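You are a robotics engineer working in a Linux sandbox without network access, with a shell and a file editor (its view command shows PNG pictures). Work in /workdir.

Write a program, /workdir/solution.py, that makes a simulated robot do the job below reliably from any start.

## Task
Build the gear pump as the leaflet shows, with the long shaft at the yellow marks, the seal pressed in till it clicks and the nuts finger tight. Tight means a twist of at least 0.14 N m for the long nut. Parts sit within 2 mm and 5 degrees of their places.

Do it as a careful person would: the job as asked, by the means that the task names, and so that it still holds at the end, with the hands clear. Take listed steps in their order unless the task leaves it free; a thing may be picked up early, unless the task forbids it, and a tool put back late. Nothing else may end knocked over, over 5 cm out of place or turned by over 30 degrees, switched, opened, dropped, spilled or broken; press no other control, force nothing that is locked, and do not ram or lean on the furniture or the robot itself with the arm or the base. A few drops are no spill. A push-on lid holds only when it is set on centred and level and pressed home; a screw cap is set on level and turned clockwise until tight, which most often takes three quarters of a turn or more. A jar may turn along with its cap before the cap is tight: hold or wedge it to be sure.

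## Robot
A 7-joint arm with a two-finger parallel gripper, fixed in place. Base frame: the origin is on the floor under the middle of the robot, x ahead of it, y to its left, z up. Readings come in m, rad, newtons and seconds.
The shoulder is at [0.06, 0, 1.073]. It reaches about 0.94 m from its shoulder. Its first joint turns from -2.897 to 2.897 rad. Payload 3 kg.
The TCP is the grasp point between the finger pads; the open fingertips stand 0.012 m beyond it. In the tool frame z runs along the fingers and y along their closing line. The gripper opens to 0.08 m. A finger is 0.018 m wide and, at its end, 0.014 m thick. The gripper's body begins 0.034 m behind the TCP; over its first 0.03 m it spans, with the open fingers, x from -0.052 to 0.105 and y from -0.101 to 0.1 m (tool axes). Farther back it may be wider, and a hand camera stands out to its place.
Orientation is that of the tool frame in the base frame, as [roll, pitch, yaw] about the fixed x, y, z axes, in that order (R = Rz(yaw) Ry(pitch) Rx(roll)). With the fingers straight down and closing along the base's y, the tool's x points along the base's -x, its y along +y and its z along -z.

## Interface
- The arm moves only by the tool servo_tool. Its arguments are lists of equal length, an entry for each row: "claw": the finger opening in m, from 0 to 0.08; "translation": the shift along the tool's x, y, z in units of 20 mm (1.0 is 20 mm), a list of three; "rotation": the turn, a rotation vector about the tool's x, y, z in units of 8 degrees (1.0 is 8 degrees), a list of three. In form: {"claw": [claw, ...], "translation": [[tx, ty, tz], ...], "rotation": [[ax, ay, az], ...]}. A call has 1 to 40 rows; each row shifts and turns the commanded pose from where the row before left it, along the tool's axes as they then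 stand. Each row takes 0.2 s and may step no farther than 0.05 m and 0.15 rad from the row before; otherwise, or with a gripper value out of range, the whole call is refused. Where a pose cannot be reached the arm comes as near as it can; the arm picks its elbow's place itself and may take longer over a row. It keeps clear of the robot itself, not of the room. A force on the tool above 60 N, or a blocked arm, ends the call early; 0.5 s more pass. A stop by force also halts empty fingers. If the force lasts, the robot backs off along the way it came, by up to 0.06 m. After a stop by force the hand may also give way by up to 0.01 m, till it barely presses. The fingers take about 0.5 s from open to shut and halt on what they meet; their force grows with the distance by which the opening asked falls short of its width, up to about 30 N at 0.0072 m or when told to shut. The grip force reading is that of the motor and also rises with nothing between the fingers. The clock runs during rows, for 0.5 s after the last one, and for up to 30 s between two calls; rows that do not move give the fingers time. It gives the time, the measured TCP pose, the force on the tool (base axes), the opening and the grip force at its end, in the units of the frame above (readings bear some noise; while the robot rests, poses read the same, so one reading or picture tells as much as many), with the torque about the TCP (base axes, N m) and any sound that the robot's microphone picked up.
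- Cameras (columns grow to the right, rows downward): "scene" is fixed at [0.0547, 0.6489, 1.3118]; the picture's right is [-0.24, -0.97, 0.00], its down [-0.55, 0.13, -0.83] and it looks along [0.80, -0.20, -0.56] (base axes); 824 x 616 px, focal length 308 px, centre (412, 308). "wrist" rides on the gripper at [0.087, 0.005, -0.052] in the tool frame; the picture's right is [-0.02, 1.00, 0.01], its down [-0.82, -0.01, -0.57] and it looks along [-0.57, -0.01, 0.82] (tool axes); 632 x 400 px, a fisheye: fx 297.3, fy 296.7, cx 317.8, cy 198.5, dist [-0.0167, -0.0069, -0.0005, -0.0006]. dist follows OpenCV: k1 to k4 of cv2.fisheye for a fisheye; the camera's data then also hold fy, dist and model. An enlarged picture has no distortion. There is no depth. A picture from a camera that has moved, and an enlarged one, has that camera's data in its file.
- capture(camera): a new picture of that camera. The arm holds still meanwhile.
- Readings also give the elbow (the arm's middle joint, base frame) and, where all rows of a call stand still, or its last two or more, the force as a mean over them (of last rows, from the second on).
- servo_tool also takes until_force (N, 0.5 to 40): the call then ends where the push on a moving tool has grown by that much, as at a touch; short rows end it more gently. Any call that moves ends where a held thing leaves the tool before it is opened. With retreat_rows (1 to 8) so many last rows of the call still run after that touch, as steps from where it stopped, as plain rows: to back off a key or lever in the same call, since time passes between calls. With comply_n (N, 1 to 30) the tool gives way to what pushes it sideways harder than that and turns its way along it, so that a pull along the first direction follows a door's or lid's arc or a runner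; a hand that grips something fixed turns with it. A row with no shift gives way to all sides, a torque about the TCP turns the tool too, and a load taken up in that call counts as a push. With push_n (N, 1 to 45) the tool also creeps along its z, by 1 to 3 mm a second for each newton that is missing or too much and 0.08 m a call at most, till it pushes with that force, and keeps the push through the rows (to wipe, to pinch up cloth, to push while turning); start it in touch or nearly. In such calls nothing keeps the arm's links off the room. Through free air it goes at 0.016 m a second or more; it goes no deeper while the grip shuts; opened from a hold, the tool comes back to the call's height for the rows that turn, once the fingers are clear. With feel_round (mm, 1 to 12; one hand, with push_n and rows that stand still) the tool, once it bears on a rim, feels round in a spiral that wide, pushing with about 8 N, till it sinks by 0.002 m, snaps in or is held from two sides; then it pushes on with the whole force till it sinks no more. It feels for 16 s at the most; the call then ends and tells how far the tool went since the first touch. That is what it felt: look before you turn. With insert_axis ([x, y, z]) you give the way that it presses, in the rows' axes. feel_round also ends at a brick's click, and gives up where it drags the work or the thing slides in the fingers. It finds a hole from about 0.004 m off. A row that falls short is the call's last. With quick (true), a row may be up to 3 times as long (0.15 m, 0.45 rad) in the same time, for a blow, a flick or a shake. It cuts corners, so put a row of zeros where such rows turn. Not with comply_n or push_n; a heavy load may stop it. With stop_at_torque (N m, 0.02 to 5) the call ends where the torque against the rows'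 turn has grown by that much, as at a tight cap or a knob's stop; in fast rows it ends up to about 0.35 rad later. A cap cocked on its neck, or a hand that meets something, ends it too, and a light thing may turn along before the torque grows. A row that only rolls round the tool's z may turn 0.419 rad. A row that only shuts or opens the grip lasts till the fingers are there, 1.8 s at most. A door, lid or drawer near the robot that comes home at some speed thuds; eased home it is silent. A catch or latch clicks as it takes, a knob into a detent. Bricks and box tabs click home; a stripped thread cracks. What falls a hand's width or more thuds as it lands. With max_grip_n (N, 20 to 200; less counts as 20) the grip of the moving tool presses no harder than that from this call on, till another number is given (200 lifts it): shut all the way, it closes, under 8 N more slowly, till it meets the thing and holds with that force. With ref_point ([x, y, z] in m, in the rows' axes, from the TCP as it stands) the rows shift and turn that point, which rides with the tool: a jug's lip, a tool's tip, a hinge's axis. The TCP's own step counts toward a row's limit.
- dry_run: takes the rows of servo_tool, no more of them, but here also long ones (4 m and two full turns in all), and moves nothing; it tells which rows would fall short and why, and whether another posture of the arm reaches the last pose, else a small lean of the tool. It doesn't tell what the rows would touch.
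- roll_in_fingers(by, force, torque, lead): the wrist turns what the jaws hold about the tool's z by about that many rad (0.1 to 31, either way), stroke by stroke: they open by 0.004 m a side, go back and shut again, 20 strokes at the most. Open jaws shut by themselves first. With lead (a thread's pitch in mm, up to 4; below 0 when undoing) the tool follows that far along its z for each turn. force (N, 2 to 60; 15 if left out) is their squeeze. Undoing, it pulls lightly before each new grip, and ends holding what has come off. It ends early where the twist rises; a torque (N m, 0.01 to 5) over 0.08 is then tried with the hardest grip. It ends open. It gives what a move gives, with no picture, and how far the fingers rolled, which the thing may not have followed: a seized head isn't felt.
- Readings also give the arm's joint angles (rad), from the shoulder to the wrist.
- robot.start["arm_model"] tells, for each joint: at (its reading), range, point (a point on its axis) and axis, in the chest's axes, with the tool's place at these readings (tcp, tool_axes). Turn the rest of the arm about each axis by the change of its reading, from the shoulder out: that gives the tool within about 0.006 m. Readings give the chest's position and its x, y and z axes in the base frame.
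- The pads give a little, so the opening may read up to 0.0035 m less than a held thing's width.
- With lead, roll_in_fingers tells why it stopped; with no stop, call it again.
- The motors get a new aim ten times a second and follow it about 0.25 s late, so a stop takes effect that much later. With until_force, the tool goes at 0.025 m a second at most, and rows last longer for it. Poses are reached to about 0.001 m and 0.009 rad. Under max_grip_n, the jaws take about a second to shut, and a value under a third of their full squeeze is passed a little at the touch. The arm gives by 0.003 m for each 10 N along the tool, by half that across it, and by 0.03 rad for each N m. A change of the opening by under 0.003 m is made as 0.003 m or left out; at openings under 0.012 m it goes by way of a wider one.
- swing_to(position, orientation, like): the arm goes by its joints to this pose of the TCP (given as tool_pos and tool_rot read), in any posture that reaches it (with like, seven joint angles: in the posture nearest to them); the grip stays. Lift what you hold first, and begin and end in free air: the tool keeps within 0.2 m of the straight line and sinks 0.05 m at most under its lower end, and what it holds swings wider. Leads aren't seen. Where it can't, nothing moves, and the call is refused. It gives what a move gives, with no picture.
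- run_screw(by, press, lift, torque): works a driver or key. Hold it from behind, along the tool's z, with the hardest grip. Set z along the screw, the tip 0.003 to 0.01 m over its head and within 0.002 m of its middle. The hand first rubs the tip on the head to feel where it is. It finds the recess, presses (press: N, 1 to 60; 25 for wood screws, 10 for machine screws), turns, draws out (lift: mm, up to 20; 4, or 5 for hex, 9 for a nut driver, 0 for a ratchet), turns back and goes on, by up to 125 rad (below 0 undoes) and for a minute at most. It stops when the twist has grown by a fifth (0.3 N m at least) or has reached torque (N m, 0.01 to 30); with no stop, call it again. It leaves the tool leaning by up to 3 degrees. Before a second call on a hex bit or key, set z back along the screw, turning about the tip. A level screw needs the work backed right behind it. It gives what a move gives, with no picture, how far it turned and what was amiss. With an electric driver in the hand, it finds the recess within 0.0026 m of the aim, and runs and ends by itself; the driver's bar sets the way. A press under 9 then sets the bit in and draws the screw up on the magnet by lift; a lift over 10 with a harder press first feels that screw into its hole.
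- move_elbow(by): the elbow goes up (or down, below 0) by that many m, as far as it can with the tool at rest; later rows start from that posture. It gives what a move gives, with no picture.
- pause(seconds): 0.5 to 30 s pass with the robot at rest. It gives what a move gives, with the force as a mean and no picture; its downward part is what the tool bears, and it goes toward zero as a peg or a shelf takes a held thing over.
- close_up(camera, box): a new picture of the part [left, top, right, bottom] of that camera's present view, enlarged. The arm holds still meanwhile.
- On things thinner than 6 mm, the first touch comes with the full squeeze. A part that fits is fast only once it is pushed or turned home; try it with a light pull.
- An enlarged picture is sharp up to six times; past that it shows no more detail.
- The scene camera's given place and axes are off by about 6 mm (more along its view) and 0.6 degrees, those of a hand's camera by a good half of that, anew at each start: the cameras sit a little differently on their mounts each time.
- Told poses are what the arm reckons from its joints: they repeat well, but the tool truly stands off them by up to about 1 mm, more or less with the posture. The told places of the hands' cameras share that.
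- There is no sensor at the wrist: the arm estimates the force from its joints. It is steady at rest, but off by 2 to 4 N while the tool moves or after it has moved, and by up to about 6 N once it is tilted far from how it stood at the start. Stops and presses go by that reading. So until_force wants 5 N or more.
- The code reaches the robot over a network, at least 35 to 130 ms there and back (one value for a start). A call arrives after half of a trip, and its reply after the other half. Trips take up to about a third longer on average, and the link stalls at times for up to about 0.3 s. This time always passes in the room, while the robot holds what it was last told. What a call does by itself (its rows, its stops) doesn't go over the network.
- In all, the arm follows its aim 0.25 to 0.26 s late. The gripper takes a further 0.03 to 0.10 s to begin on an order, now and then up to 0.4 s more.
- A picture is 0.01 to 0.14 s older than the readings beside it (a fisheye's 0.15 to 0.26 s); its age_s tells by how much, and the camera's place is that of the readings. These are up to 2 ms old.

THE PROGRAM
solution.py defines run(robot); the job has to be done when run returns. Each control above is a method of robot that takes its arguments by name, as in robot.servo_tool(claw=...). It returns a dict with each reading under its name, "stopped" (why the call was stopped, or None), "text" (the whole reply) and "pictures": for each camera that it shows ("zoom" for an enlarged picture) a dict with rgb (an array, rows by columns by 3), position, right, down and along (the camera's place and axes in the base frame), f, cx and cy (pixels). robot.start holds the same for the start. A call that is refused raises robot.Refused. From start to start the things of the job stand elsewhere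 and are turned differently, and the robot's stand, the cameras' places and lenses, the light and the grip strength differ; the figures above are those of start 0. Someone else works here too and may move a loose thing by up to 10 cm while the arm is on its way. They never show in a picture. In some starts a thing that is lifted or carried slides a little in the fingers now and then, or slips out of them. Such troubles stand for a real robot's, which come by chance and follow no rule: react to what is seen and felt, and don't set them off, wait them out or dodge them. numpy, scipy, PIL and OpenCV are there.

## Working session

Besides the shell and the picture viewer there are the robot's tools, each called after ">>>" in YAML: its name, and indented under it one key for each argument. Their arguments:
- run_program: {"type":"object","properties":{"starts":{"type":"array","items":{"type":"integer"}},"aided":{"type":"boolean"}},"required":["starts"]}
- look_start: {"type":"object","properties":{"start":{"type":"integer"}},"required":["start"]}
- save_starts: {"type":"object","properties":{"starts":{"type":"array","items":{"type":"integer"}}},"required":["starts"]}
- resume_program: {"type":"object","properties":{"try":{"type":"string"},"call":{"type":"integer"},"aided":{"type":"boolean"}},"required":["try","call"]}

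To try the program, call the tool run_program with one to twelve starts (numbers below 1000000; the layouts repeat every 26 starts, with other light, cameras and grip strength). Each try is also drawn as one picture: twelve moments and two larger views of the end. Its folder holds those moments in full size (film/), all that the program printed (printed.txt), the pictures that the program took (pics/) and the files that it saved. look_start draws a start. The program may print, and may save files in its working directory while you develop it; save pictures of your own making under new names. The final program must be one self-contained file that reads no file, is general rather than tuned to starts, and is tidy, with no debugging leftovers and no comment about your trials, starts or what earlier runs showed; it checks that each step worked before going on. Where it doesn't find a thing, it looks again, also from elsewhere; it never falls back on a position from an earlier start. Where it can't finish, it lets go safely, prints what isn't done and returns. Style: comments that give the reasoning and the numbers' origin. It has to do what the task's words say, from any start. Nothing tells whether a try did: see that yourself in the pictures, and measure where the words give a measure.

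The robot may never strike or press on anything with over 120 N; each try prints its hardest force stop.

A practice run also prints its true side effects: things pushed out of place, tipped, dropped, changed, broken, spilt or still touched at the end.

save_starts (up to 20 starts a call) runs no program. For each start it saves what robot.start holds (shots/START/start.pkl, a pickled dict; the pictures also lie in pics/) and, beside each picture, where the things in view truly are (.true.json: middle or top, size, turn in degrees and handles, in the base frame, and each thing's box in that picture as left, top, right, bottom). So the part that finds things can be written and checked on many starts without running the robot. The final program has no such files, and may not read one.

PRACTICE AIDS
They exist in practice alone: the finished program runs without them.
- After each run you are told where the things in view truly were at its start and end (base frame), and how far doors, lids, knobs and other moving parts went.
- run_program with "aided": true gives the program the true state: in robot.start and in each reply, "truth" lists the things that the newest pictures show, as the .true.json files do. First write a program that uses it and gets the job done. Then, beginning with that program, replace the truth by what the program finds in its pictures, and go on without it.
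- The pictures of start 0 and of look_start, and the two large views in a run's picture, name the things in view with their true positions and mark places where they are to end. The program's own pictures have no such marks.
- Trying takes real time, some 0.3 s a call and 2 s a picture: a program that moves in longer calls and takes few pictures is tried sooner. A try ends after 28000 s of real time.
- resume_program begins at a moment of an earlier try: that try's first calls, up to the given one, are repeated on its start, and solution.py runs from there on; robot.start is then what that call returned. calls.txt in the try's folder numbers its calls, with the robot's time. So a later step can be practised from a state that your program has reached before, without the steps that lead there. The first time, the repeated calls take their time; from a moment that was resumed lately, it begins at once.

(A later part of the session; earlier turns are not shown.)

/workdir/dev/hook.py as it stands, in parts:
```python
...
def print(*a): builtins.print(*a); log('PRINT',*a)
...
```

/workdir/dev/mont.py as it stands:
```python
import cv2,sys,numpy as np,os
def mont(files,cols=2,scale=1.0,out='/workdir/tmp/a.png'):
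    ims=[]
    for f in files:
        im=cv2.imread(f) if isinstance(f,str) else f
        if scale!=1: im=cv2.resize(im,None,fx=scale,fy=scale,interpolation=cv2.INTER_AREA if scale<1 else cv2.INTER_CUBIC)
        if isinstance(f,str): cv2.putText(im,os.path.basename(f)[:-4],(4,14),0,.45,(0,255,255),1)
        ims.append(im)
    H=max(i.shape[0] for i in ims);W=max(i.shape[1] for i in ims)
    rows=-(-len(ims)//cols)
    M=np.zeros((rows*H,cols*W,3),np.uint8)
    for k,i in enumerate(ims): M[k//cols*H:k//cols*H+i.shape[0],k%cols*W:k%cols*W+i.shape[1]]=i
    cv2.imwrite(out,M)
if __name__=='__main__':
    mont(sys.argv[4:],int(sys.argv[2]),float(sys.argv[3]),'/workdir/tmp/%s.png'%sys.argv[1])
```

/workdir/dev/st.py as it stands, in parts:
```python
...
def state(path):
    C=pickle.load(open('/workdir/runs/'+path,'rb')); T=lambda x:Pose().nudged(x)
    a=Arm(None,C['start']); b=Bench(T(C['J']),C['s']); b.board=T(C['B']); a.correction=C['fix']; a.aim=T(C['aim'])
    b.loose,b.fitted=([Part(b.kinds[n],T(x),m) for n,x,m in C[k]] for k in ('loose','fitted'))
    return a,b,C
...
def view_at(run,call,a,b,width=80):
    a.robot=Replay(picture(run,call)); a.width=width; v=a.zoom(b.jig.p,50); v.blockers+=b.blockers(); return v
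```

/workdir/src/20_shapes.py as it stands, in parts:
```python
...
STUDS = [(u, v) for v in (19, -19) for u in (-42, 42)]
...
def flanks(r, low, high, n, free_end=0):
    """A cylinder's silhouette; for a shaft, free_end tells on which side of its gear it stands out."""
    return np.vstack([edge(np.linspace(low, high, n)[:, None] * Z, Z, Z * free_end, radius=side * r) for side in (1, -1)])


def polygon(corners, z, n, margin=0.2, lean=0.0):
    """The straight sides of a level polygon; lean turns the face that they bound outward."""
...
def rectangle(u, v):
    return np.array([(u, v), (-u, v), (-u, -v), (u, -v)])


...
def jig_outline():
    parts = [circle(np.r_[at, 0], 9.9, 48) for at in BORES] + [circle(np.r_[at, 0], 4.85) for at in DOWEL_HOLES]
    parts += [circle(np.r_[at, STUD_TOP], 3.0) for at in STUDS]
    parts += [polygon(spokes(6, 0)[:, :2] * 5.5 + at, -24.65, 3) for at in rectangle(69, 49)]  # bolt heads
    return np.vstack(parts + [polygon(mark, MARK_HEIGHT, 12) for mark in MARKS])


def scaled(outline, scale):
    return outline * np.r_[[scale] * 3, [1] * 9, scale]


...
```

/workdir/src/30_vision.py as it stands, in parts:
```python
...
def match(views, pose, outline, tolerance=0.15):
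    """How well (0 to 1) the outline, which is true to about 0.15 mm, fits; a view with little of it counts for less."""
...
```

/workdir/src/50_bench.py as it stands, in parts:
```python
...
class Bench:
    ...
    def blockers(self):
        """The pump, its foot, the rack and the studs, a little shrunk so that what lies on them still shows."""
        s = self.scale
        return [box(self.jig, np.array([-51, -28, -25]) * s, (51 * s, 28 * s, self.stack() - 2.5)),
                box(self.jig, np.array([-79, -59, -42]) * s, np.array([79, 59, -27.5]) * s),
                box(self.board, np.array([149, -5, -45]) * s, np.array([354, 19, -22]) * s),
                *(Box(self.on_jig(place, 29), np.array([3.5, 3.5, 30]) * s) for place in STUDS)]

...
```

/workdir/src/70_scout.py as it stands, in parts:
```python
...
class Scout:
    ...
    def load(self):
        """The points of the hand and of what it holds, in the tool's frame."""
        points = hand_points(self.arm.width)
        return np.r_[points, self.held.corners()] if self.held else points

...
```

```bash
cd /workdir && cat src/80_*.py
```

```text
# ------------------------------------------------------------------ the job

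PITCH = 1.25  # of the studs' M8 thread
FLAT = np.pi / 3
TIGHT = 0.2  # N m; 0.14 is asked for, and the arm's estimate of a twist is off by up to 0.05
PRESS_FITS = ("dowel", "seal")


class Fitter(Scout):
    """Builds the pump."""

    @property
    def planner(self):
        return Planner(self.arm, self.bench)

    def choose(self, step):
        """The loose part that is easiest to take for this step."""
        bench = self.bench
        parts = sorted((part for part in bench.loose if part.kind.name == step.name),
                       key=lambda part: norm(part.pose.p - self.arm.shoulder))
        if not parts:
            raise Lost(f"no {step.name} is to be seen")
        # The room that is left for the leaflet is used only for a part that cannot be taken otherwise.
        for bench.leaflet in LEAFLET + np.array([0, 25, 50, 75]):
            for way, part in itertools.product((self.planner.direct_grasp, self.draw_near, self.planner.grasp), parts):
                if way(part, step):
                    return part
        raise Setback(f"the fingers find no room at the {step.name}")

    def draw_near(self, part, step):
        """Pulls a slab toward the robot if that brings it within reach of an upright hand."""
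        plan = part.kind.slab and self.planner.haul(part, step)
        if plan:
            first, last, end = plan
            self.approach(first, 0)
            self.check(self.arm.move(last, step=3, until_force=10))
            part.pose = end
            self.arm.move(last + unit(first.p - last.p) * 4)
            self.rise(25)
        return bool(plan)

    def pick(self, part, step):
        arm, kind = self.arm, part.kind
        for looks in range(5):
            grasp = self.planner.grasp(part, step)
            if not grasp:
                raise Setback(f"the fingers find no room at the {kind.name}")
            across = grasp.tool.R[:, 1]
            hover = grasp.tool + unit(Z - across * across[2]) * kind.hover
            if looks and norm(hover.p - arm.aim.p) < 4 and norm(rotvec(hover.R @ arm.aim.R.T)) < 0.15 or looks == 4:
                break
            self.approach(hover, grasp.opening)
            seen = part.recognised([self.look_at(part)], 1.5, 60)
            if seen.match < GOOD_MATCH:
                self.bench.loose.remove(part)
                raise Lost(f"the {kind.name} is not where it was")
            part.pose = seen.pose
        arm.claw = grasp.opening
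        self.lower(grasp.tool)
        arm.jaws(0)
        self.bench.loose.remove(part)
        # The pads give by up to 3.5 mm, and a nut that is taken by its corners is 2 mm wider.
        if not -3.5 < arm.width - kind.grip < 2.5:
            width = arm.width
            arm.jaws(grasp.opening)
            raise Lost(f"the fingers closed to {width:.0f} mm, which is not the {kind.name}'s width")
        self.held = grasp.held
        self.rise(32)
        arm.rest()
        self.study_grip()

    def study_grip(self):
        """Measures how the part sits in the fingers: it moves as they shut, and it may slide later."""
        self.check()
        view = self.look_at(Part(self.held.kind, self.arm.pose @ self.held.pose))
        expected = Part(self.held.kind, self.arm.pose @ self.held.pose)
        spin = 50 if expected.kind.slab else 250  # a shaft rolls into the pads' grooves
        seen = expected.refitted([view], 1, spin, 25)
        if seen.match < SURE_MATCH:
            seen = max(seen, expected.refitted([view], 3.5, spin, 150), key=lambda part: part.match + 0.08 * (part is seen))
        if seen.match > GOOD_MATCH:
            self.held.pose = self.arm.pose.inv() @ seen.pose
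        return seen.match > GOOD_MATCH

    def let_go(self):
        kind, self.held = self.held.kind, None
        self.arm.jaws(kind.grip + RELEASE)
        self.rise(kind.hover)

    def set_down(self, step):
        """Stands the held part on a free patch of the mat."""
        arm, kind = self.arm, self.held.kind
        pose = self.planner.berth(self.held, step)
        if not pose:
            raise Trouble(f"there is no place to set the {kind.name} down")
        self.approach(pose @ self.held.pose.inv() + Z * 20)
        self.study_grip()
        tool = pose @ self.held.pose.inv()
        drop = self.planner.shortfall(self.bench.relief(), tool, (kind.grip + RELEASE,), 1)
        self.approach(tool + Z * (drop + 3))
        arm.press(tool + Z * (drop or -2), 6, step=1.5)
        self.bench.loose.append(Part(kind, Pose(pose.p, aligning(pose.axis, Z) @ pose.R)))
        self.let_go()

    def seating(self, step):
        seating = self.planner.seating(self.held, step)
        if not seating:
            raise Setback(f"the {step.name} has turned in the fingers")
        return seating

    def offer(self, step, attempt):
        """Brings the held part over its place and slides it on as far as the fingers can follow."""
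        arm, kind = self.arm, self.held.kind
        lead_in = (step.entry - step.home) * self.bench.scale
        seat, drop = self.seating(step)
        # A slab has to be well up for the camera to see the studs under it.
        self.approach(seat @ self.held.pose.inv() + Z * (lead_in + (35 if kind.slab else 15)))
        self.find_jig_again()
        if not self.study_grip():
            raise Setback(f"the {kind.name} cannot be made out in the fingers")
        seat, drop = self.seating(step)
        # Later attempts feel round the place, by about the chamfers' width.
        seat = seat.turned(Z * 0.06 * np.sin(2 * attempt) * ("gear" in kind.name)) + rot(Z * 2.4 * attempt) @ X * 0.7 * bool(attempt)
        home = seat @ self.held.pose.inv()
        self.approach(home + Z * (lead_in + 3))
        # A dowel is only started, as it slides in the fingers beyond 25 N; a nut stays on the thread's end.
        goal, limit, slack = {"dowel": (lead_in - 6, 20, 4.5), "nut": (lead_in - 1.5, 6, 3)}.get(kind.name, (1, 14, 2))
        goal = max(goal, drop)
        first = goal if goal > lead_in - 8 else lead_in - 5
        left = arm.press(home + Z * first, limit)
        if left < 1.5 and first > goal:
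            left = arm.press(home + Z * goal, limit, step=7)
        self.check()
        if left > slack:
            self.rise(home.p[2] + lead_in + 10 - arm.aim.p[2])
            raise Setback(f"the {kind.name} caught on something {left:.0f} mm early")
        return seat

    def find_in_place(self, kind, pose):
        """The pose of a part that should be at this one, or has stuck on the way down to it."""
        self.arm.rest()
        view = self.look_at(Part(kind, pose))
        seen = Part(kind, pose).refitted([view], (0.5, 0.5, 1), 100)
        for lift in (5, 15):
            if seen.match < SURE_MATCH:
                other = Part(kind, pose + Z * lift).refitted([view], (0.5, 0.5, 4), 100, 30)
                seen = other if other.match > seen.match + 0.03 else seen
        if seen.match < GOOD_MATCH or norm((seen.pose.p - pose.p)[:2]) > 3:
            raise Lost(f"the {kind.name} is not to be seen in its place")
        return Pose(seen.pose.p, aligning(seen.pose.axis, Z) @ seen.pose.R)

    def tamp(self, kind, step, height):
        """Presses on a part that stands that high with the fingertips; returns how high they feel it then."""
        arm, plan = self.arm, self.planner.tamping(kind, step)
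        if not plan:
            raise Trouble(f"the fingers cannot get at the {kind.name} to press it home")
        tool, opening = plan
        self.approach(tool + Z * (height + 12), opening)
        self.lower(tool + Z * (height + 2))
        # A press fit takes 42 N at most, and the force reading is off by up to 6 N.
        beyond = 2.5 if kind.name == "seal" else 0  # there it is the click that ends the push
        height = arm.press(tool + Z * -beyond, 52 if kind.name in PRESS_FITS else 20, step=5) - beyond
        self.rise(12)
        return height

    def true_up(self, part):
        """Pinches a cocked dowel upright over its hole, first along one line and then across it."""
        for _ in range(2):
            tool = self.planner.pinch(part)
            if tool:
                self.approach(tool, 20)
                self.arm.jaws(0)
                self.arm.jaws(20)
                self.rise(part.kind.hover)

    def drive_home(self, kind, step, seat):
        """Lets go of the part and makes sure that it is home; returns its pose."""
        if self.held:
            self.let_go()
        pose = self.find_in_place(kind, seat)
        height = pose.p[2] - seat.p[2]
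        home = height < 1.2 and kind.name not in PRESS_FITS
        for attempt in range(3):
            if not home:
                if attempt and kind.name == "dowel":
                    self.true_up(Part(kind, seat + Z * height))
                height = self.tamp(kind, step, max(height, 0))
                home = height < 1.5 and (kind.name != "seal" or bool(self.arm.sounds))
        if not home:
            raise Trouble(f"the {kind.name} does not go home; it is {height:.1f} mm above its place")
        return Pose(seat.p, pose.R)

    def start_thread(self):
        """A first quarter turn about the nut's own axis, which is not quite the hand's; returns the nut's pose."""
        arm, grip = self.arm, self.held.pose
        nut, turn = arm.aim @ grip, min(np.pi / 2, arm.limits[6, 1] - 0.05 - arm.joints[6])
        arm.follow([nut.turned(Z * -a) @ grip.inv() for a in span(0, max(turn, 0.01), 0.14)[1:]], stop_at_torque=0.25)
        self.check()
        kind, self.held = self.held.kind, None
        arm.jaws(kind.size[0] + 3.5)  # clear of its corners, and no wider, to be clear of the next nut
        return arm.pose @ grip

    def run_down(self, turn):
        """Turns the nut between the open fingers clockwise, in strokes as long as the wrist allows."""
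        arm, opening = self.arm, self.arm.claw
        low, high = arm.limits[6] + (0.12, -0.15)
        while turn > 0.2:
            back = min((arm.joints[6] - low) // FLAT, np.ceil((arm.joints[6] + turn - high) / FLAT)).clip(0) * FLAT
            stroke = min(turn, high - arm.joints[6] + back)
            rolls = [arm.aim.turned(Z * -a) for a in span(0, back, 0.41)]
            ready = rolls[-1] + Z * -PITCH * stroke / (2 * np.pi)
            self.check(arm.follow(rolls + [ready] * 2, [opening] * (len(rolls) + 1) + [0]))
            if arm.follow([ready.turned(Z * a) for a in span(0, stroke, 0.41)[1:]], stop_at_torque=0.25):
                break
            turn -= stroke
        arm.jaws(opening)

    def screw_on(self, kind, step, pose):
        """Runs the nut down till a third of a turn is left, then tightens it by torque; returns its pose."""
        arm = self.arm
        pose, tight = self.start_thread() if self.held else pose, False
        for _ in range(8):
            pose = self.find_in_place(kind, pose)
            self.find_jig_again()
            seat = self.bench.on_jig(step.place, step.home)
            height = pose.p[2] - seat.p[2]
            if tight and height < 1:
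                self.rise(kind.bite + 8)
                return pose
            # The nearest pair of flats that the wrist can turn to; a turn to the left lowers its joint's angle.
            yaw = heading(arm.aim.R[:, 0])
            turns = wrap(heading(pose.R[:, 0]) - yaw, FLAT) + np.array([0, FLAT, -FLAT])
            yaw += next(turn for turn in turns if arm.limits[6, 0] + 0.05 < arm.joints[6] - turn < arm.limits[6, 1] - 0.05)
            tool = Pose(seat.p + Z * (height + kind.height / 2 + 12.5 - kind.bite), down(yaw))
            self.check(arm.move(tool, rest=1))
            grip = tool.inv() @ pose
            if height > 0.8:
                self.run_down((height - 0.4) * (0.9 if height > 3 else 1) * 2 * np.pi / PITCH)
            else:
                tight = "torque asked for" in arm.roll(2 * np.pi, TIGHT, PITCH)
            if "crack" in arm.sounds:
                raise Trouble("a thread has been stripped")
            pose = arm.pose @ grip
        raise Trouble("a nut does not get tight")

    def fetch(self, step):
        """Ends with a part for this step held so that it can be fitted."""
        for _ in range(4):
            if not self.held:
                self.pick(self.choose(step), step)
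            if self.planner.seating(self.held, step):
                return
            self.set_down(step)
        raise Trouble(f"the {step.name} cannot be gripped squarely")

    def fit_part(self, step):
        kind, seat, offers = self.bench.kinds[step.name], None, 0
        for attempt in range(10):
            try:
                if attempt and not self.held and not seat:
                    self.take_stock(shift=-40 * (attempt % 3))  # from other standpoints each time
                if not seat:
                    self.fetch(step)
                    offers += 1
                    seat = self.offer(step, offers - 1)
                pose = (self.screw_on if kind.name == "nut" else self.drive_home)(kind, step, seat)
                return self.bench.fitted.append(Part(kind, pose))
            except Setback as setback:
                print(f"{kind.name}: {setback}; trying again")
                if isinstance(setback, Lost):
                    seat, offers = None, 0
        raise Trouble(f"the {kind.name} could not be fitted")

    def withdraw(self):
        """Sets down what is still held, and takes the hand up and away from the work."""
        if self.held:
            self.set_down(STEPS[len(self.bench.fitted)])
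        if self.bench:
            self.perch(self.bench.on_board(0, -130, MAT + 380))


def run(robot):
    fitter = Fitter(Arm(robot, robot.start))
    try:
        fitter.calibrate()
        fitter.take_stock()
        for step in STEPS:
            fitter.fit_part(step)
        print("The pump is built.")
    except (Trouble, robot.Refused) as trouble:
        left = STEPS[len(fitter.bench.fitted) if fitter.bench else 0:]
        print(f"Not finished: {trouble}. Still to be fitted: {', '.join(step.name for step in left)}.")
    try:
        fitter.withdraw()
    except (Trouble, robot.Refused) as trouble:
        print(f"The hand could not be taken clear: {trouble}.")
```

```bash
cd /workdir && cat dev/mk.sh dev/hook.py dev/st.py dev/ed.py dev/torque.py dev/lg dev/py; cat dev/lib.py
```

```text
#!/bin/bash
# usage: mk.sh STOP [state.pkl] [extra.py]
cd /workdir; (cat src/[1-9]*.py; echo; echo "STOP=${1:-99}; RESUME='${2:+/workdir/$2}'"; cat dev/hook.py $3) > solution.py; python3 -m py_compile solution.py; python3 -m pyflakes solution.py 2>/dev/null | head


import pickle,builtins,time,traceback,os
np.set_printoptions(precision=1,suppress=True,linewidth=200,legacy='1.25')
Pose.__repr__=lambda s:'%s%s'%(s.p,s.twist()[3:].round().astype(int))
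_log=open('log.txt','w'); _tr=open('truth.pkl','wb'); _t0=time.time(); _S={'n':0,'F':None,'k':0,'quiet':False}
def log(*a):
    F=_S['F']; builtins.print('%d|%.0f|%.0f'%(_S['n'],F.arm.reply['t'] if F else 0,time.time()-_t0),*a,file=_log,flush=True)
def print(*a): builtins.print(*a); log('PRINT',*a)
def inJ(p):
    b=_S['F'].bench; return b.jig.inv()@p if b else p
def extra(o):
    return ' | '.join(l for l in o.get('text','').split('\n') if l and not l.startswith('joints allow') and l.split(':')[0] not in ('mean force','t','tool_pos','tool_rot','contact_force','moment','grip_width','gripper_force','joint angles','elbow','chest position','chest axes'))[:400]
def save(v,pose,M,name):
    im=np.ascontiguousarray(v.rgb[...,::-1])
    for _,P,_,_ in visible([v],pose,M):
        for u in v.project(pose@P): cv2.circle(im,tuple(int(a) for a in (u*16).clip(-9999,99999)),12,(255,0,255),-1,cv2.LINE_AA,4)
    _S['k']+=1; cv2.imwrite('d%03d_%03d_%s.jpg'%(_S['n'],_S['k'],name.replace(' ','_')),im)
def hook(cls,name,before=None,after=None):
    f=getattr(cls,name)
    def g(s,*a,**k):
        if before: before(s,*a,**k)
        r=f(s,*a,**k)
        if after: after(r,s,*a,**k)
        return r
    setattr(cls,name,g)
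def _refit(r,s,views,*a,**k):
    if not _S['quiet'] and (len(a)>1 or r.match<.45) and (len(views)==1 or r.match>0):
        log('  see',s.kind.name,'%.2f'%r.match,'d',s.pose.inv()@r.pose,'J',inJ(r.pose.p)); views and save(views[0],r.pose,s.kind.outline,s.kind.name)
hook(Part,'refitted',after=_refit)
hook(Bench,'candidates',lambda *a:_S.update(quiet=True),lambda *a:_S.update(quiet=False))
hook(Scout,'take_stock',after=lambda r,s,*a,**k:log('stock',[(p.kind.name[:3],round(p.match,2),inJ(p.pose.p).round()) for p in s.bench.loose],'MISSING',[k.name for k in s.bench.kinds.values() if s.bench.missing(k)>0]))
hook(Scout,'calibrate',after=lambda r,s:log('cal',s.bench.jig,'%.4f'%s.bench.scale,s.arm.correction))
hook(Scout,'look',after=lambda r,s,*a:_S.update(view=r))
def _mj(s,pose):
    o=scaled(jig_outline(),s.scale); log('  jig %.2f'%match([_S['view']],pose,o),s.jig.inv()@pose); save(_S['view'],pose,o,'jig')
hook(Bench,'move_jig',_mj)
hook(Fitter,'pick',lambda s,p,st:log(' pick',inJ(p.pose.p)),lambda r,s,*a:log(' held',s.held.pose.p,(s.held.pose.axis*1000).round(),'w %.1f'%s.arm.width,s.arm.reply.get('gripper_force')))
hook(Fitter,'set_down',lambda s,st:log(' set_down'))
hook(Fitter,'tamp',lambda s,k,st,h:log(' tamp %.1f'%h),lambda r,*a:log(' tamped %.1f'%r))
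hook(Fitter,'run_down',lambda s,t:log(' run_down %.1f'%t),lambda r,s,t:log(' ran',inJ(s.arm.pose.p),s.arm.joints))
hook(Arm,'press',lambda s,*a,**k:_S.update(P=[]),lambda r,s,g,*a,**k:log('  press',inJ(g.p),'left %.1f'%r,' '.join('%.1f/%.0f'%(z-g.p[2],f) for z,f in _S.pop('P'))))
hook(Fitter,'screw_on',lambda *a:_S.update(V=1),lambda *a:_S.update(V=0))
def _state(F,st):
    b=F.bench; i=STEPS.index(st); log('STEP',i,st.name)
    pickle.dump(dict(i=i,n=_S['n'],J=b.jig.twist(),B=b.board.twist(),s=b.scale,fix=F.arm.correction,start=_S['start'],aim=F.arm.aim.twist(),claw=F.arm.claw,
        loose=[(p.kind.name,p.pose.twist(),p.match) for p in b.loose],fitted=[(p.kind.name,p.pose.twist(),p.match) for p in b.fitted]),open('state%02d.pkl'%i,'wb'))
    if i>=STOP: raise Trouble('dev stop')
hook(Fitter,'fit_part',_state)
hook(Scout,'__init__',after=lambda r,s,a:_S.update(F=s))
def restore(F,C):
    T=lambda x:Pose().nudged(x); b=F.bench=Bench(T(C['J']),C['s']); b.board=T(C['B']); F.arm.correction=C['fix']
    b.loose,b.fitted=([Part(b.kinds[n],T(x),m) for n,x,m in C[k]] for k in ('loose','fitted'))
    F.arm.rest(); F.arm.aim=T(C['aim']); F.arm.claw=C['claw']
_run=run
def run(robot):
    class R:
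        start=robot.start; Refused=robot.Refused
        def __getattr__(s,n):
            def f(**k):
                _S['n']+=1
                try: r=getattr(robot,n)(**k)
                except robot.Refused as e: log('REFUSED',n,e); raise
                if 'P' in _S and 'tool_pos' in r: _S['P'].append((r['tool_pos'][2]*1000,r['contact_force'][2]))
                if n not in('close_up','capture') and (extra(r) or r.get('stopped')): log('  !',n,r.get('stopped'),extra(r),inJ(np.array(r['tool_pos'])*1000),r['contact_force'],r['grip_width'])
                if 'truth' in r:
                    pickle.dump((_S['n'],r['truth']),_tr); _tr.flush()
                if _S.get('V'):
                    if n=='close_up' and 'truth' in r: log('   T',[(inJ(np.array(t['centre'])*1000),t.get('yaw'),t.get('tilt')) for t in r['truth'] if 'nut' in t['name'] and norm(inJ(np.array(t['centre'])*1000)[:2])<60])
                    elif 'tool_pos' in r and n!='pause': log('   V',n,len(k.get('claw',[])),inJ(np.array(r['tool_pos'])*1000),r['contact_force'],r['moment'],r['grip_width'],'q7 %.2f'%r['joint angles'][6])
                return r
            return f
    st=dict(robot.start)
    try:
        if RESUME:
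            C=pickle.load(open(RESUME,'rb')); _S['start']=C['start']; _S['n']=C['n']; F=Fitter(Arm(R(),C['start'])); restore(F,C)
            if 'experiment' in globals(): return experiment(F,C)
            for s in STEPS[C['i']:]: F.fit_part(s)
            F.withdraw()
        else:
            st['pictures']={'wrist':st['pictures']['wrist']}; _S['start']=st; _run(R())
    except Exception: log(traceback.format_exc()); builtins.print('CRASH')
    log('END')
from lib import *
def state(path):
    C=pickle.load(open('/workdir/runs/'+path,'rb')); T=lambda x:Pose().nudged(x)
    a=Arm(None,C['start']); b=Bench(T(C['J']),C['s']); b.board=T(C['B']); a.correction=C['fix']; a.aim=T(C['aim'])
    b.loose,b.fitted=([Part(b.kinds[n],T(x),m) for n,x,m in C[k]] for k in ('loose','fitted'))
    return a,b,C
import json,os
def picture(run,call):
    """the zoom picture taken at that call"""
    d='/workdir/runs/%s/'%run; calls=[int(l.split()[0]) for l in open(d+'calls.txt') if 'close_up' in l]
    f=sorted(glob.glob(d+'pics/*zoom.png'),key=lambda f:int(os.path.basename(f).split('_')[0]))
    assert len(f)==len(calls),(len(f),len(calls))
    f=f[calls.index(call)]; p=json.load(open(f[:-4]+'.json')); p['rgb']=cv2.imread(f)[...,::-1].copy(); p['file']=f; return p
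class Replay:
    def __init__(s,p): s.p=p
    def close_up(s,**k): return {'pictures':{'zoom':s.p}}
def view_at(run,call,a,b,width=80):
    a.robot=Replay(picture(run,call)); a.width=width; v=a.zoom(b.jig.p,50); v.blockers+=b.blockers(); return v
def sub(f,a,b):
    import glob
    f=glob.glob('/workdir/src/%s_*.py'%f)[0] if isinstance(f,int) else f
    s=open(f).read(); assert s.count(a)==1,(f,a,s.count(a)); open(f,'w').write(s.replace(a,b))

def torque_test(F):
    arm=F.arm; part=F.bench.fitted[-1]; kind=part.kind; pose=part.pose; _S['V']=1
    arm.move(arm.aim+Z*-(kind.bite+8),step=4,rest=1)
    for tq in (0.2,0.3,0.4,0.55,0.8):
        grip=arm.pose.inv()@pose
        arm.roll(1.0,tq,PITCH); was=pose
        pose=F.find_in_place(kind,Pose(pose.p,(arm.pose@grip).R)); j=F.bench.jig; F.find_jig_again()
        log('TORQUE',tq,'nut turned %.1f deg'%np.degrees(wrap(heading(was.R[:,0])-heading(pose.R[:,0]),FLAT)),'jig %.1f deg'%np.degrees(heading(j.R[:,0])-heading(F.bench.jig.R[:,0])),arm.sounds)
        if 'crack' in arm.sounds or angle(j.R[:,0],F.bench.jig.R[:,0])>.03: break
        arm.move(Pose(pose.p+Z*(kind.height/2+12.5-kind.bite),down(heading(arm.aim.R[:,0]))),rest=1)
    F.rise(20); _S['V']=0
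def _tt(r,F,st):
    if st is STEPS[-1]: torque_test(F)
hook(Fitter,'fit_part',after=_tt)
#!/bin/bash
sed 's/  */ /g; s/\. / /g; s/\.\]/]/g; s/\[ /[/g; s/ \]/]/g; s/array//g; s/np.float64//g; s/; the commanded pose[a-z ,'"'"']*//g; s/the force on the tool changed by as much as was asked/TOUCH/g' /workdir/runs/$1/log.txt
#!/bin/bash
cd /workdir; OPENBLAS_NUM_THREADS=1 PYTHONPATH=$PYTHONPATH:/workdir/dev timeout ${TO:-500} python3 "$@" 2>&1 | sed -u 's/  */ /g; s/\. / /g; s/\.\]/]/g; s/np.float64//g; s/\[ /[/g'
import glob,pickle,time,sys,base64
for _f in sorted(glob.glob('/workdir/src/[1-9]*.py')): exec(compile(open(_f).read(),_f,'exec'))
from mont import mont
np.set_printoptions(precision=2,suppress=True,linewidth=200)
Pose.__repr__=lambda s:str(s.twist())
def unpack(p,fix):
    p=dict(p)
    if 'rgb' not in p: p['rgb']=cv2.imdecode(p['png'],1)
    return View(p,fix)
def draw(v,items,k=1,crop=None):
    im=cv2.resize(np.ascontiguousarray(v.rgb[...,::-1]),None,fx=k,fy=k,interpolation=cv2.INTER_CUBIC); U=[]
    for pose,M in items:
        P,T=showing(M,pose.inv()@v.pose.p)
        for u in v.proj(pose@P) if 0 else v.project(pose@P):
            U.append((u+.5)*k-.5); cv2.circle(im,tuple(int(a) for a in (U[-1]*16).clip(-9999,99999)),9,(255,0,255),-1,cv2.LINE_AA,4)
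    if crop and U:
        U=np.array(U); c=(U.max(0)+U.min(0))/2; h=np.ptp(U,axis=0).max()*.65; z=crop/2/h
        im=cv2.warpAffine(im,np.array([[z,0,crop/2-z*c[0]],[0,z,crop/2-z*c[1]]]),(crop,crop),flags=cv2.INTER_AREA)
    return im
NAMES={'journal bush':'bush','dowel pin':'dowel','gear housing':'housing','pump front cover':'cover','thick washer':'washer','shaft seal':'seal','long nut':'nut','side plate':'side plate','drive gear':'drive gear','idler gear':'idler gear'}
```

```bash
cd /workdir && dev/lg 030_start230 | tail -40 | cut -c1-260; ls runs/030_start230 | head -100 | tr '\n' ' '; python3 dev/mont.py a 2 1 runs/030_start230/pics/306_zoom.png $(ls runs/030_start211/d*jig.jpg | sed -n '6p')
```

```text
204|280|546 see dowel 0.41 d [0 0.1 0.1][0 0 0] J [-0.1 -21.4 39.7]
204|280|546 see dowel 0.41 d [0 0.1 0.2][0 0 0] J [-0.1 -21.4 39.8]
212|290|581 press [-2.5 -21.4 38.5] left -0.1 7.0/-0 3.9/2 2.9/6 2.1/8 1.1/11 -0.1/14 -0.2/-1
216|295|586 see dowel 0.31 d [0.3 0.1 0.1][0 0 0] J [0 -21.7 10]
216|295|586 see dowel 0.58 d [0.3 0 2.9][0 -1 0] J [-0.1 -21.7 17.9]
216|295|586 see dowel 0.58 d [0.3 0.1 -6.9][0 -1 0] J [-0 -21.7 18]
216|295|586 tamp 7.9
226|308|616 press [-0 -21.3 45.8] left -0.0 7.8/5 7.3/13 4.6/16 -0.0/14 -0.0/0
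227|309|619 tamped -0.0
227|309|619 STEP 4 side plate
227|309|619 pick [-174.7 10.4 -31.9]
232|318|624 see side plate 0.74 d [-0.8 -1.8 0.2][1 3 1] J [-173.8 12.2 -31.7]
237|324|637 see side plate 0.60 d [-0.9 -0 -0.8][-1 4 -1] J [-173.9 11.8 0.4]
237|324|637 held [0.9 -0 8.9] [-4 1 -1000] w 57.3 67.5
241|328|644 jig 0.78 [-0.5 0.1 -0.2][0 0 2]
242|328|645 see side plate 0.59 d [-0 0 0][0 0 0] J [0.6 -0.1 99.5]
242|328|645 see side plate 0.60 d [-0.1 0 0][1 1 0] J [0.6 -0.1 99.6]
247|335|654 press [-0.9 -0 67.9] left -0.7 5.0/-0 2.2/-0 -0.7/-1 -0.7/-1
256|346|700 press [-0.9 -0 19.6] left 0.1 41.0/-1 34.6/-1 27.8/-2 23.3/4 17.4/-2 9.4/-2 2.0/-2 0.1/-2 0.2/-2
260|350|705 see side plate 0.63 d [-0.1 0.2 0.4][0 0 0] J [0.1 -0.2 2.4]
260|350|705 STEP 5 housing
260|350|705 pick [-66.6 -108.1 -31.4]
264|358|711 see housing 0.81 d [-0.5 -1 -0.4][-3 4 -1] J [-66.1 -107 -31.7]
269|364|723 see housing 0.72 d [-1.1 -0 -0.8][-1 0 1] J [-65.7 -108 -0.2]
269|364|723 held [0.7 -0 6.9] [150 1 -989] w 57.5 67.2
273|369|730 PRINT housing: the jig is not where it was; trying again
275|370|732 PRINT housing: the jig is not where it was; trying again
277|371|734 PRINT housing: the jig is not where it was; trying again
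279|373|737 PRINT housing: the jig is not where it was; trying again
281|374|739 PRINT housing: the jig is not where it was; trying again
283|375|741 PRINT housing: the jig is not where it was; trying again
285|377|743 PRINT housing: the jig is not where it was; trying again
287|378|746 PRINT housing: the jig is not where it was; trying again
289|379|748 PRINT housing: the jig is not where it was; trying again
291|381|751 PRINT housing: the jig is not where it was; trying again
291|381|751 PRINT Not finished: the housing could not be fitted Still to be fitted: housing, drive gear, idler gear, side plate, cover, seal, washer, washer, washer, washer, nut, nut, nut, nut.
291|381|751 set_down
294|388|762 see housing 0.77 d [0 -0 -0][-3 0 -1] J [-30.1 -208.6 -11]
304|398|799 press [-31.6 -208.5 -27] left 1.6 4.2/-2 2.8/-1 1.7/-0 1.7/9 1.6/0 1.6/7 1.7/4 1.6/6 1.9/-0
309|407|804 END
calls.txt d072_001_bush.jpg d107_002_bush.jpg d112_003_bush.jpg d116_004_jig.jpg d117_005_bush.jpg d126_006_bush.jpg d131_007_bush.jpg d136_008_bush.jpg d140_009_jig.jpg d141_010_bush.jpg d151_011_bush.jpg d156_012_dowel.jpg d161_013_dowel.jpg d161_014_dowel.jpg d165_015_jig.jpg d166_016_dowel.jpg d166_017_dowel.jpg d178_018_dowel.jpg d178_019_dowel.jpg d194_020_dowel.jpg d199_021_dowel.jpg d199_022_dowel.jpg d203_023_jig.jpg d204_024_dowel.jpg d204_025_dowel.jpg d216_026_dowel.jpg d216_027_dowel.jpg d216_028_dowel.jpg d232_029_side_plate.jpg d237_030_side_plate.jpg d241_031_jig.jpg d242_032_side_plate.jpg d242_033_side_plate.jpg d260_034_side_plate.jpg d264_035_housing.jpg d269_036_housing.jpg d294_037_housing.jpg film film.png log.txt pics printed.txt solution.py state00.pkl state01.pkl state02.pkl state03.pkl state04.pkl state05.pkl truth.pkl 
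```

View /workdir/tmp/a.png

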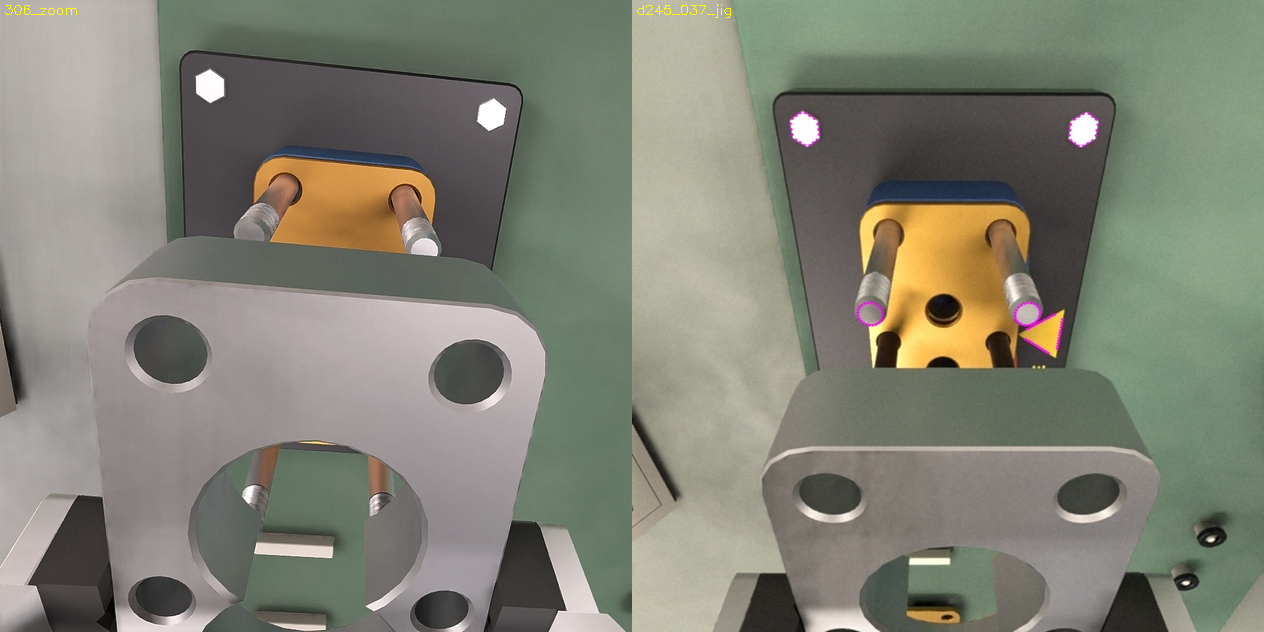

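```bash
cd /workdir
cat > tmp/j1.py <<'E'
from st import *
import re
# measure the foot's edges on recorded jig views
res=[]
for run in ('030_start211','030_start223','030_start230','030_start213'):
    a,b,C=state(run+'/state00.pkl')
    calls=[int(l.split()[0]) for l in open('/workdir/runs/%s/calls.txt'%run) if 'close_up' in l]
    vs=[]
    for c in calls[2:10]:
        v=view_at(run,c,a,b); v.blockers=v.blockers[:5]+v.blockers[5:6]
        if match([v],b.jig,scaled(jig_outline(),b.scale))>.4: vs.append(v)
    best=[]
    for z in (-25.2,-25.7,-26.2,-26.7,-27.2):
        for d in np.arange(-2,.6,.25):
            o=scaled(polygon(rectangle(80+d,60+d),z,20,0.08),b.scale)
            best.append((round(np.mean([match([v],b.jig,o,0.05) for v in vs]),3),z,d))
    print(run,len(vs),b.scale,sorted(best)[::-1][:6])
    best=[]
    for r in np.arange(3.4,4.4,.1):
      for lo,hi in ((5,48),(53,61)):
        o=np.vstack([flanks(r,lo,hi,12)+np.r_[at,np.zeros(11)] for at in STUDS])
        best.append((lo,round(r,1),round(np.mean([match([v],b.jig,scaled(o,b.scale),0.05) for v in vs]),2)))
    print(sorted(best))
E
TO=200 dev/py tmp/j1.py
```

```text
030_start211 8 0.9380012546866169 [((0.654), -25.7, (-0.75)), ((0.647), -26.2, (-0.75)), ((0.64), -26.2, (-1.0)), ((0.634), -25.7, (-0.5)), ((0.634), -26.2, (-0.5)), ((0.622), -25.7, (-1.0))]
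[(5, (3.4), (0.45)), (5, (3.5), (0.49)), (5, (3.6), (0.52)), (5, (3.7), (0.54)), (5, (3.8), (0.54)), (5, (3.9), (0.53)), (5, (4.0), (0.52)), (5, (4.1), (0.49)), (5, (4.2), (0.44)), (5, (4.3), (0.39)), (5, (4.4), (0.34)), (53, (3.4), (0.46)), (53, (3.5), (0.48)), (53, (3.6), (0.51)), (53, (3.7), (0.53)), (53, (3.8), (0.55)), (53, (3.9), (0.57)), (53, (4.0), (0.56)), (53, (4.1), (0.55)), (53, (4.2), (0.53)), (53, (4.3), (0.48)), (53, (4.4), (0.43))]
030_start223 8 0.9158567801758243 [((0.627), -26.7, (0.0)), ((0.623), -26.2, (-0.25)), ((0.622), -27.2, (0.0)), ((0.621), -25.7, (-0.5)), ((0.616), -27.2, (0.25)), ((0.609), -25.7, (-0.25))]
[(5, (3.4), (0.38)), (5, (3.5), (0.45)), (5, (3.6), (0.5)), (5, (3.7), (0.54)), (5, (3.8), (0.57)), (5, (3.9), (0.57)), (5, (4.0), (0.55)), (5, (4.1), (0.51)), (5, (4.2), (0.47)), (5, (4.3), (0.4)), (5, (4.4), (0.32)), (53, (3.4), (0.35)), (53, (3.5), (0.39)), (53, (3.6), (0.45)), (53, (3.7), (0.5)), (53, (3.8), (0.55)), (53, (3.9), (0.59)), (53, (4.0), (0.6)), (53, (4.1), (0.6)), (53, (4.2), (0.57)), (53, (4.3), (0.52)), (53, (4.4), (0.43))]
030_start230 8 0.9928005445786183 [((0.706), -25.7, (-1.0)), ((0.698), -25.7, (-0.75)), ((0.691), -25.2, (-1.0)), ((0.678), -26.2, (-0.75)), ((0.677), -25.2, (-0.75)), ((0.671), -26.2, (-1.0))]
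[(5, (3.4), (0.44)), (5, (3.5), (0.5)), (5, (3.6), (0.55)), (5, (3.7), (0.59)), (5, (3.8), (0.61)), (5, (3.9), (0.62)), (5, (4.0), (0.59)), (5, (4.1), (0.55)), (5, (4.2), (0.49)), (5, (4.3), (0.42)), (5, (4.4), (0.34)), (53, (3.4), (0.39)), (53, (3.5), (0.44)), (53, (3.6), (0.48)), (53, (3.7), (0.52)), (53, (3.8), (0.56)), (53, (3.9), (0.6)), (53, (4.0), (0.61)), (53, (4.1), (0.6)), (53, (4.2), (0.57)), (53, (4.3), (0.51)), (53, (4.4), (0.44))]
030_start213 8 0.9679590587342146 [((0.656), -26.2, (-1.0)), ((0.654), -25.7, (-1.0)), ((0.645), -27.2, (0.0)), ((0.644), -25.7, (-0.75)), ((0.644), -26.2, (-0.75)), ((0.634), -27.2, (0.25))]
[(5, (3.4), (0.45)), (5, (3.5), (0.5)), (5, (3.6), (0.55)), (5, (3.7), (0.59)), (5, (3.8), (0.61)), (5, (3.9), (0.61)), (5, (4.0), (0.61)), (5, (4.1), (0.57)), (5, (4.2), (0.52)), (5, (4.3), (0.46)), (5, (4.4), (0.38)), (53, (3.4), (0.46)), (53, (3.5), (0.49)), (53, (3.6), (0.53)), (53, (3.7), (0.59)), (53, (3.8), (0.63)), (53, (3.9), (0.66)), (53, (4.0), (0.69)), (53, (4.1), (0.68)), (53, (4.2), (0.65)), (53, (4.3), (0.61)), (53, (4.4), (0.55))]
```

```bash
cd /workdir && dev/lg 030_start212 | grep -n -A22 'STEP 7' | cut -c1-200; python3 dev/mont.py a 3 0.66 $(ls runs/030_start212/d*idler*.jpg | sed -n '1p;2p;5p') $(ls runs/030_start211/d*idler*.jpg | sed -n '1p;2p;4p'); python3 - <<'E'
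import pickle
f=open('/workdir/runs/030_start211/truth.pkl','rb')
for i in range(12): n,t=pickle.load(f)
print(n); [print(x) for x in t[:6]]
E
```

```text
110:368|520|999 STEP 7 idler gear
111-368|520|999 pick [262.8 -68.9 -14.5]
112-372|526|1004 see idler gear 0.64 d [-0.4 0 -0.6][-2 -4 -2] J [262.8 -69.4 -15.1]
113-377|533|1018 see idler gear 0.42 d [-0.2 0.2 1.3][0 0 -104] J [262.5 -69.5 17.1]
114-377|533|1018 see idler gear 0.42 d [-0.2 0.1 1.3][1 -1 -105] J [262.5 -69.5 17.1]
115-377|533|1018 held [-0.2 0.1 25.3] [0 0 -1000] w 11.2 37.2
116-381|540|1025 jig 0.74 [-0 -0.2 -0][0 0 1]
117-382|540|1026 see idler gear 0.32 d [-0.1 0.1 -0.1][0 0 3] J [13.6 0.1 47.4]
118-382|540|1026 see idler gear 0.32 d [-0.4 -0.4 -0.2][-21 4 34] J [13.8 -0.4 47.3]
119-382|540|1026 PRINT idler gear: the idler gear cannot be made out in the fingers; trying again
120-384|542|1028 jig 0.74 [-0.1 0 0.1][0 0 0]
121-385|542|1030 see idler gear 0.31 d [-0 -0 -0][0 0 4] J [13.8 0.1 47.4]
122-385|542|1030 see idler gear 0.31 d [-0 0 -0][0 0 3] J [13.8 0.1 47.4]
123-385|542|1030 PRINT idler gear: the idler gear cannot be made out in the fingers; trying again
124-387|544|1032 jig 0.75 [-0 -0 0][0 0 0]
125-388|544|1033 see idler gear 0.32 d [-0 0 -0][0 0 4] J [13.8 0.1 47.4]
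126-388|544|1033 see idler gear 0.32 d [-0 0 -0][0 0 4] J [13.8 0.1 47.4]
127-388|544|1033 PRINT idler gear: the idler gear cannot be made out in the fingers; trying again
128-390|545|1035 jig 0.75 [-0 -0 -0][0 0 0]
129-391|545|1036 see idler gear 0.32 d [-0 0 -0][1 1 4] J [13.8 0.1 47.4]
130-391|545|1036 see idler gear 0.32 d [-0 0 -0][0 0 3] J [13.8 0.1 47.4]
131-391|545|1036 PRINT idler gear: the idler gear cannot be made out in the fingers; trying again
132-393|547|1039 jig 0.75 [0 0 -0][0 0 0]
12
{'name': 'drive gear', 'centre': [0.694, 0.289, 0.792], 'size': [0.03, 0.029, 0.072], 'yaw': -48.0, 'tilt': 0, 'foot_top_z': [0.756, 0.828]}
{'name': 'idler gear', 'centre': [0.73, 0.249, 0.781], 'size': [0.03, 0.029, 0.05], 'yaw': -48.0, 'tilt': 0, 'foot_top_z': [0.756, 0.806]}
{'name': 'journal bush', 'centre': [0.459, 0.207, 0.761], 'size': [0.017, 0.017, 0.013], 'yaw': 61.0, 'tilt': 0, 'foot_top_z': [0.754, 0.767]}
{'name': 'dowel pin', 'centre': [0.771, 0.23, 0.777], 'size': [0.007, 0.007, 0.045], 'yaw': -61.0, 'tilt': 0, 'foot_top_z': [0.754, 0.799]}
{'name': 'side plate', 'centre': [0.485, 0.527, 0.764], 'size': [0.097, 0.054, 0.004], 'yaw': -48.0, 'tilt': 0, 'foot_top_z': [0.762, 0.766]}
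{'name': 'journal bush', 'centre': [0.711, 0.029, 0.761], 'size': [0.017, 0.017, 0.013], 'yaw': -56.0, 'tilt': 0, 'foot_top_z': [0.754, 0.767]}
```

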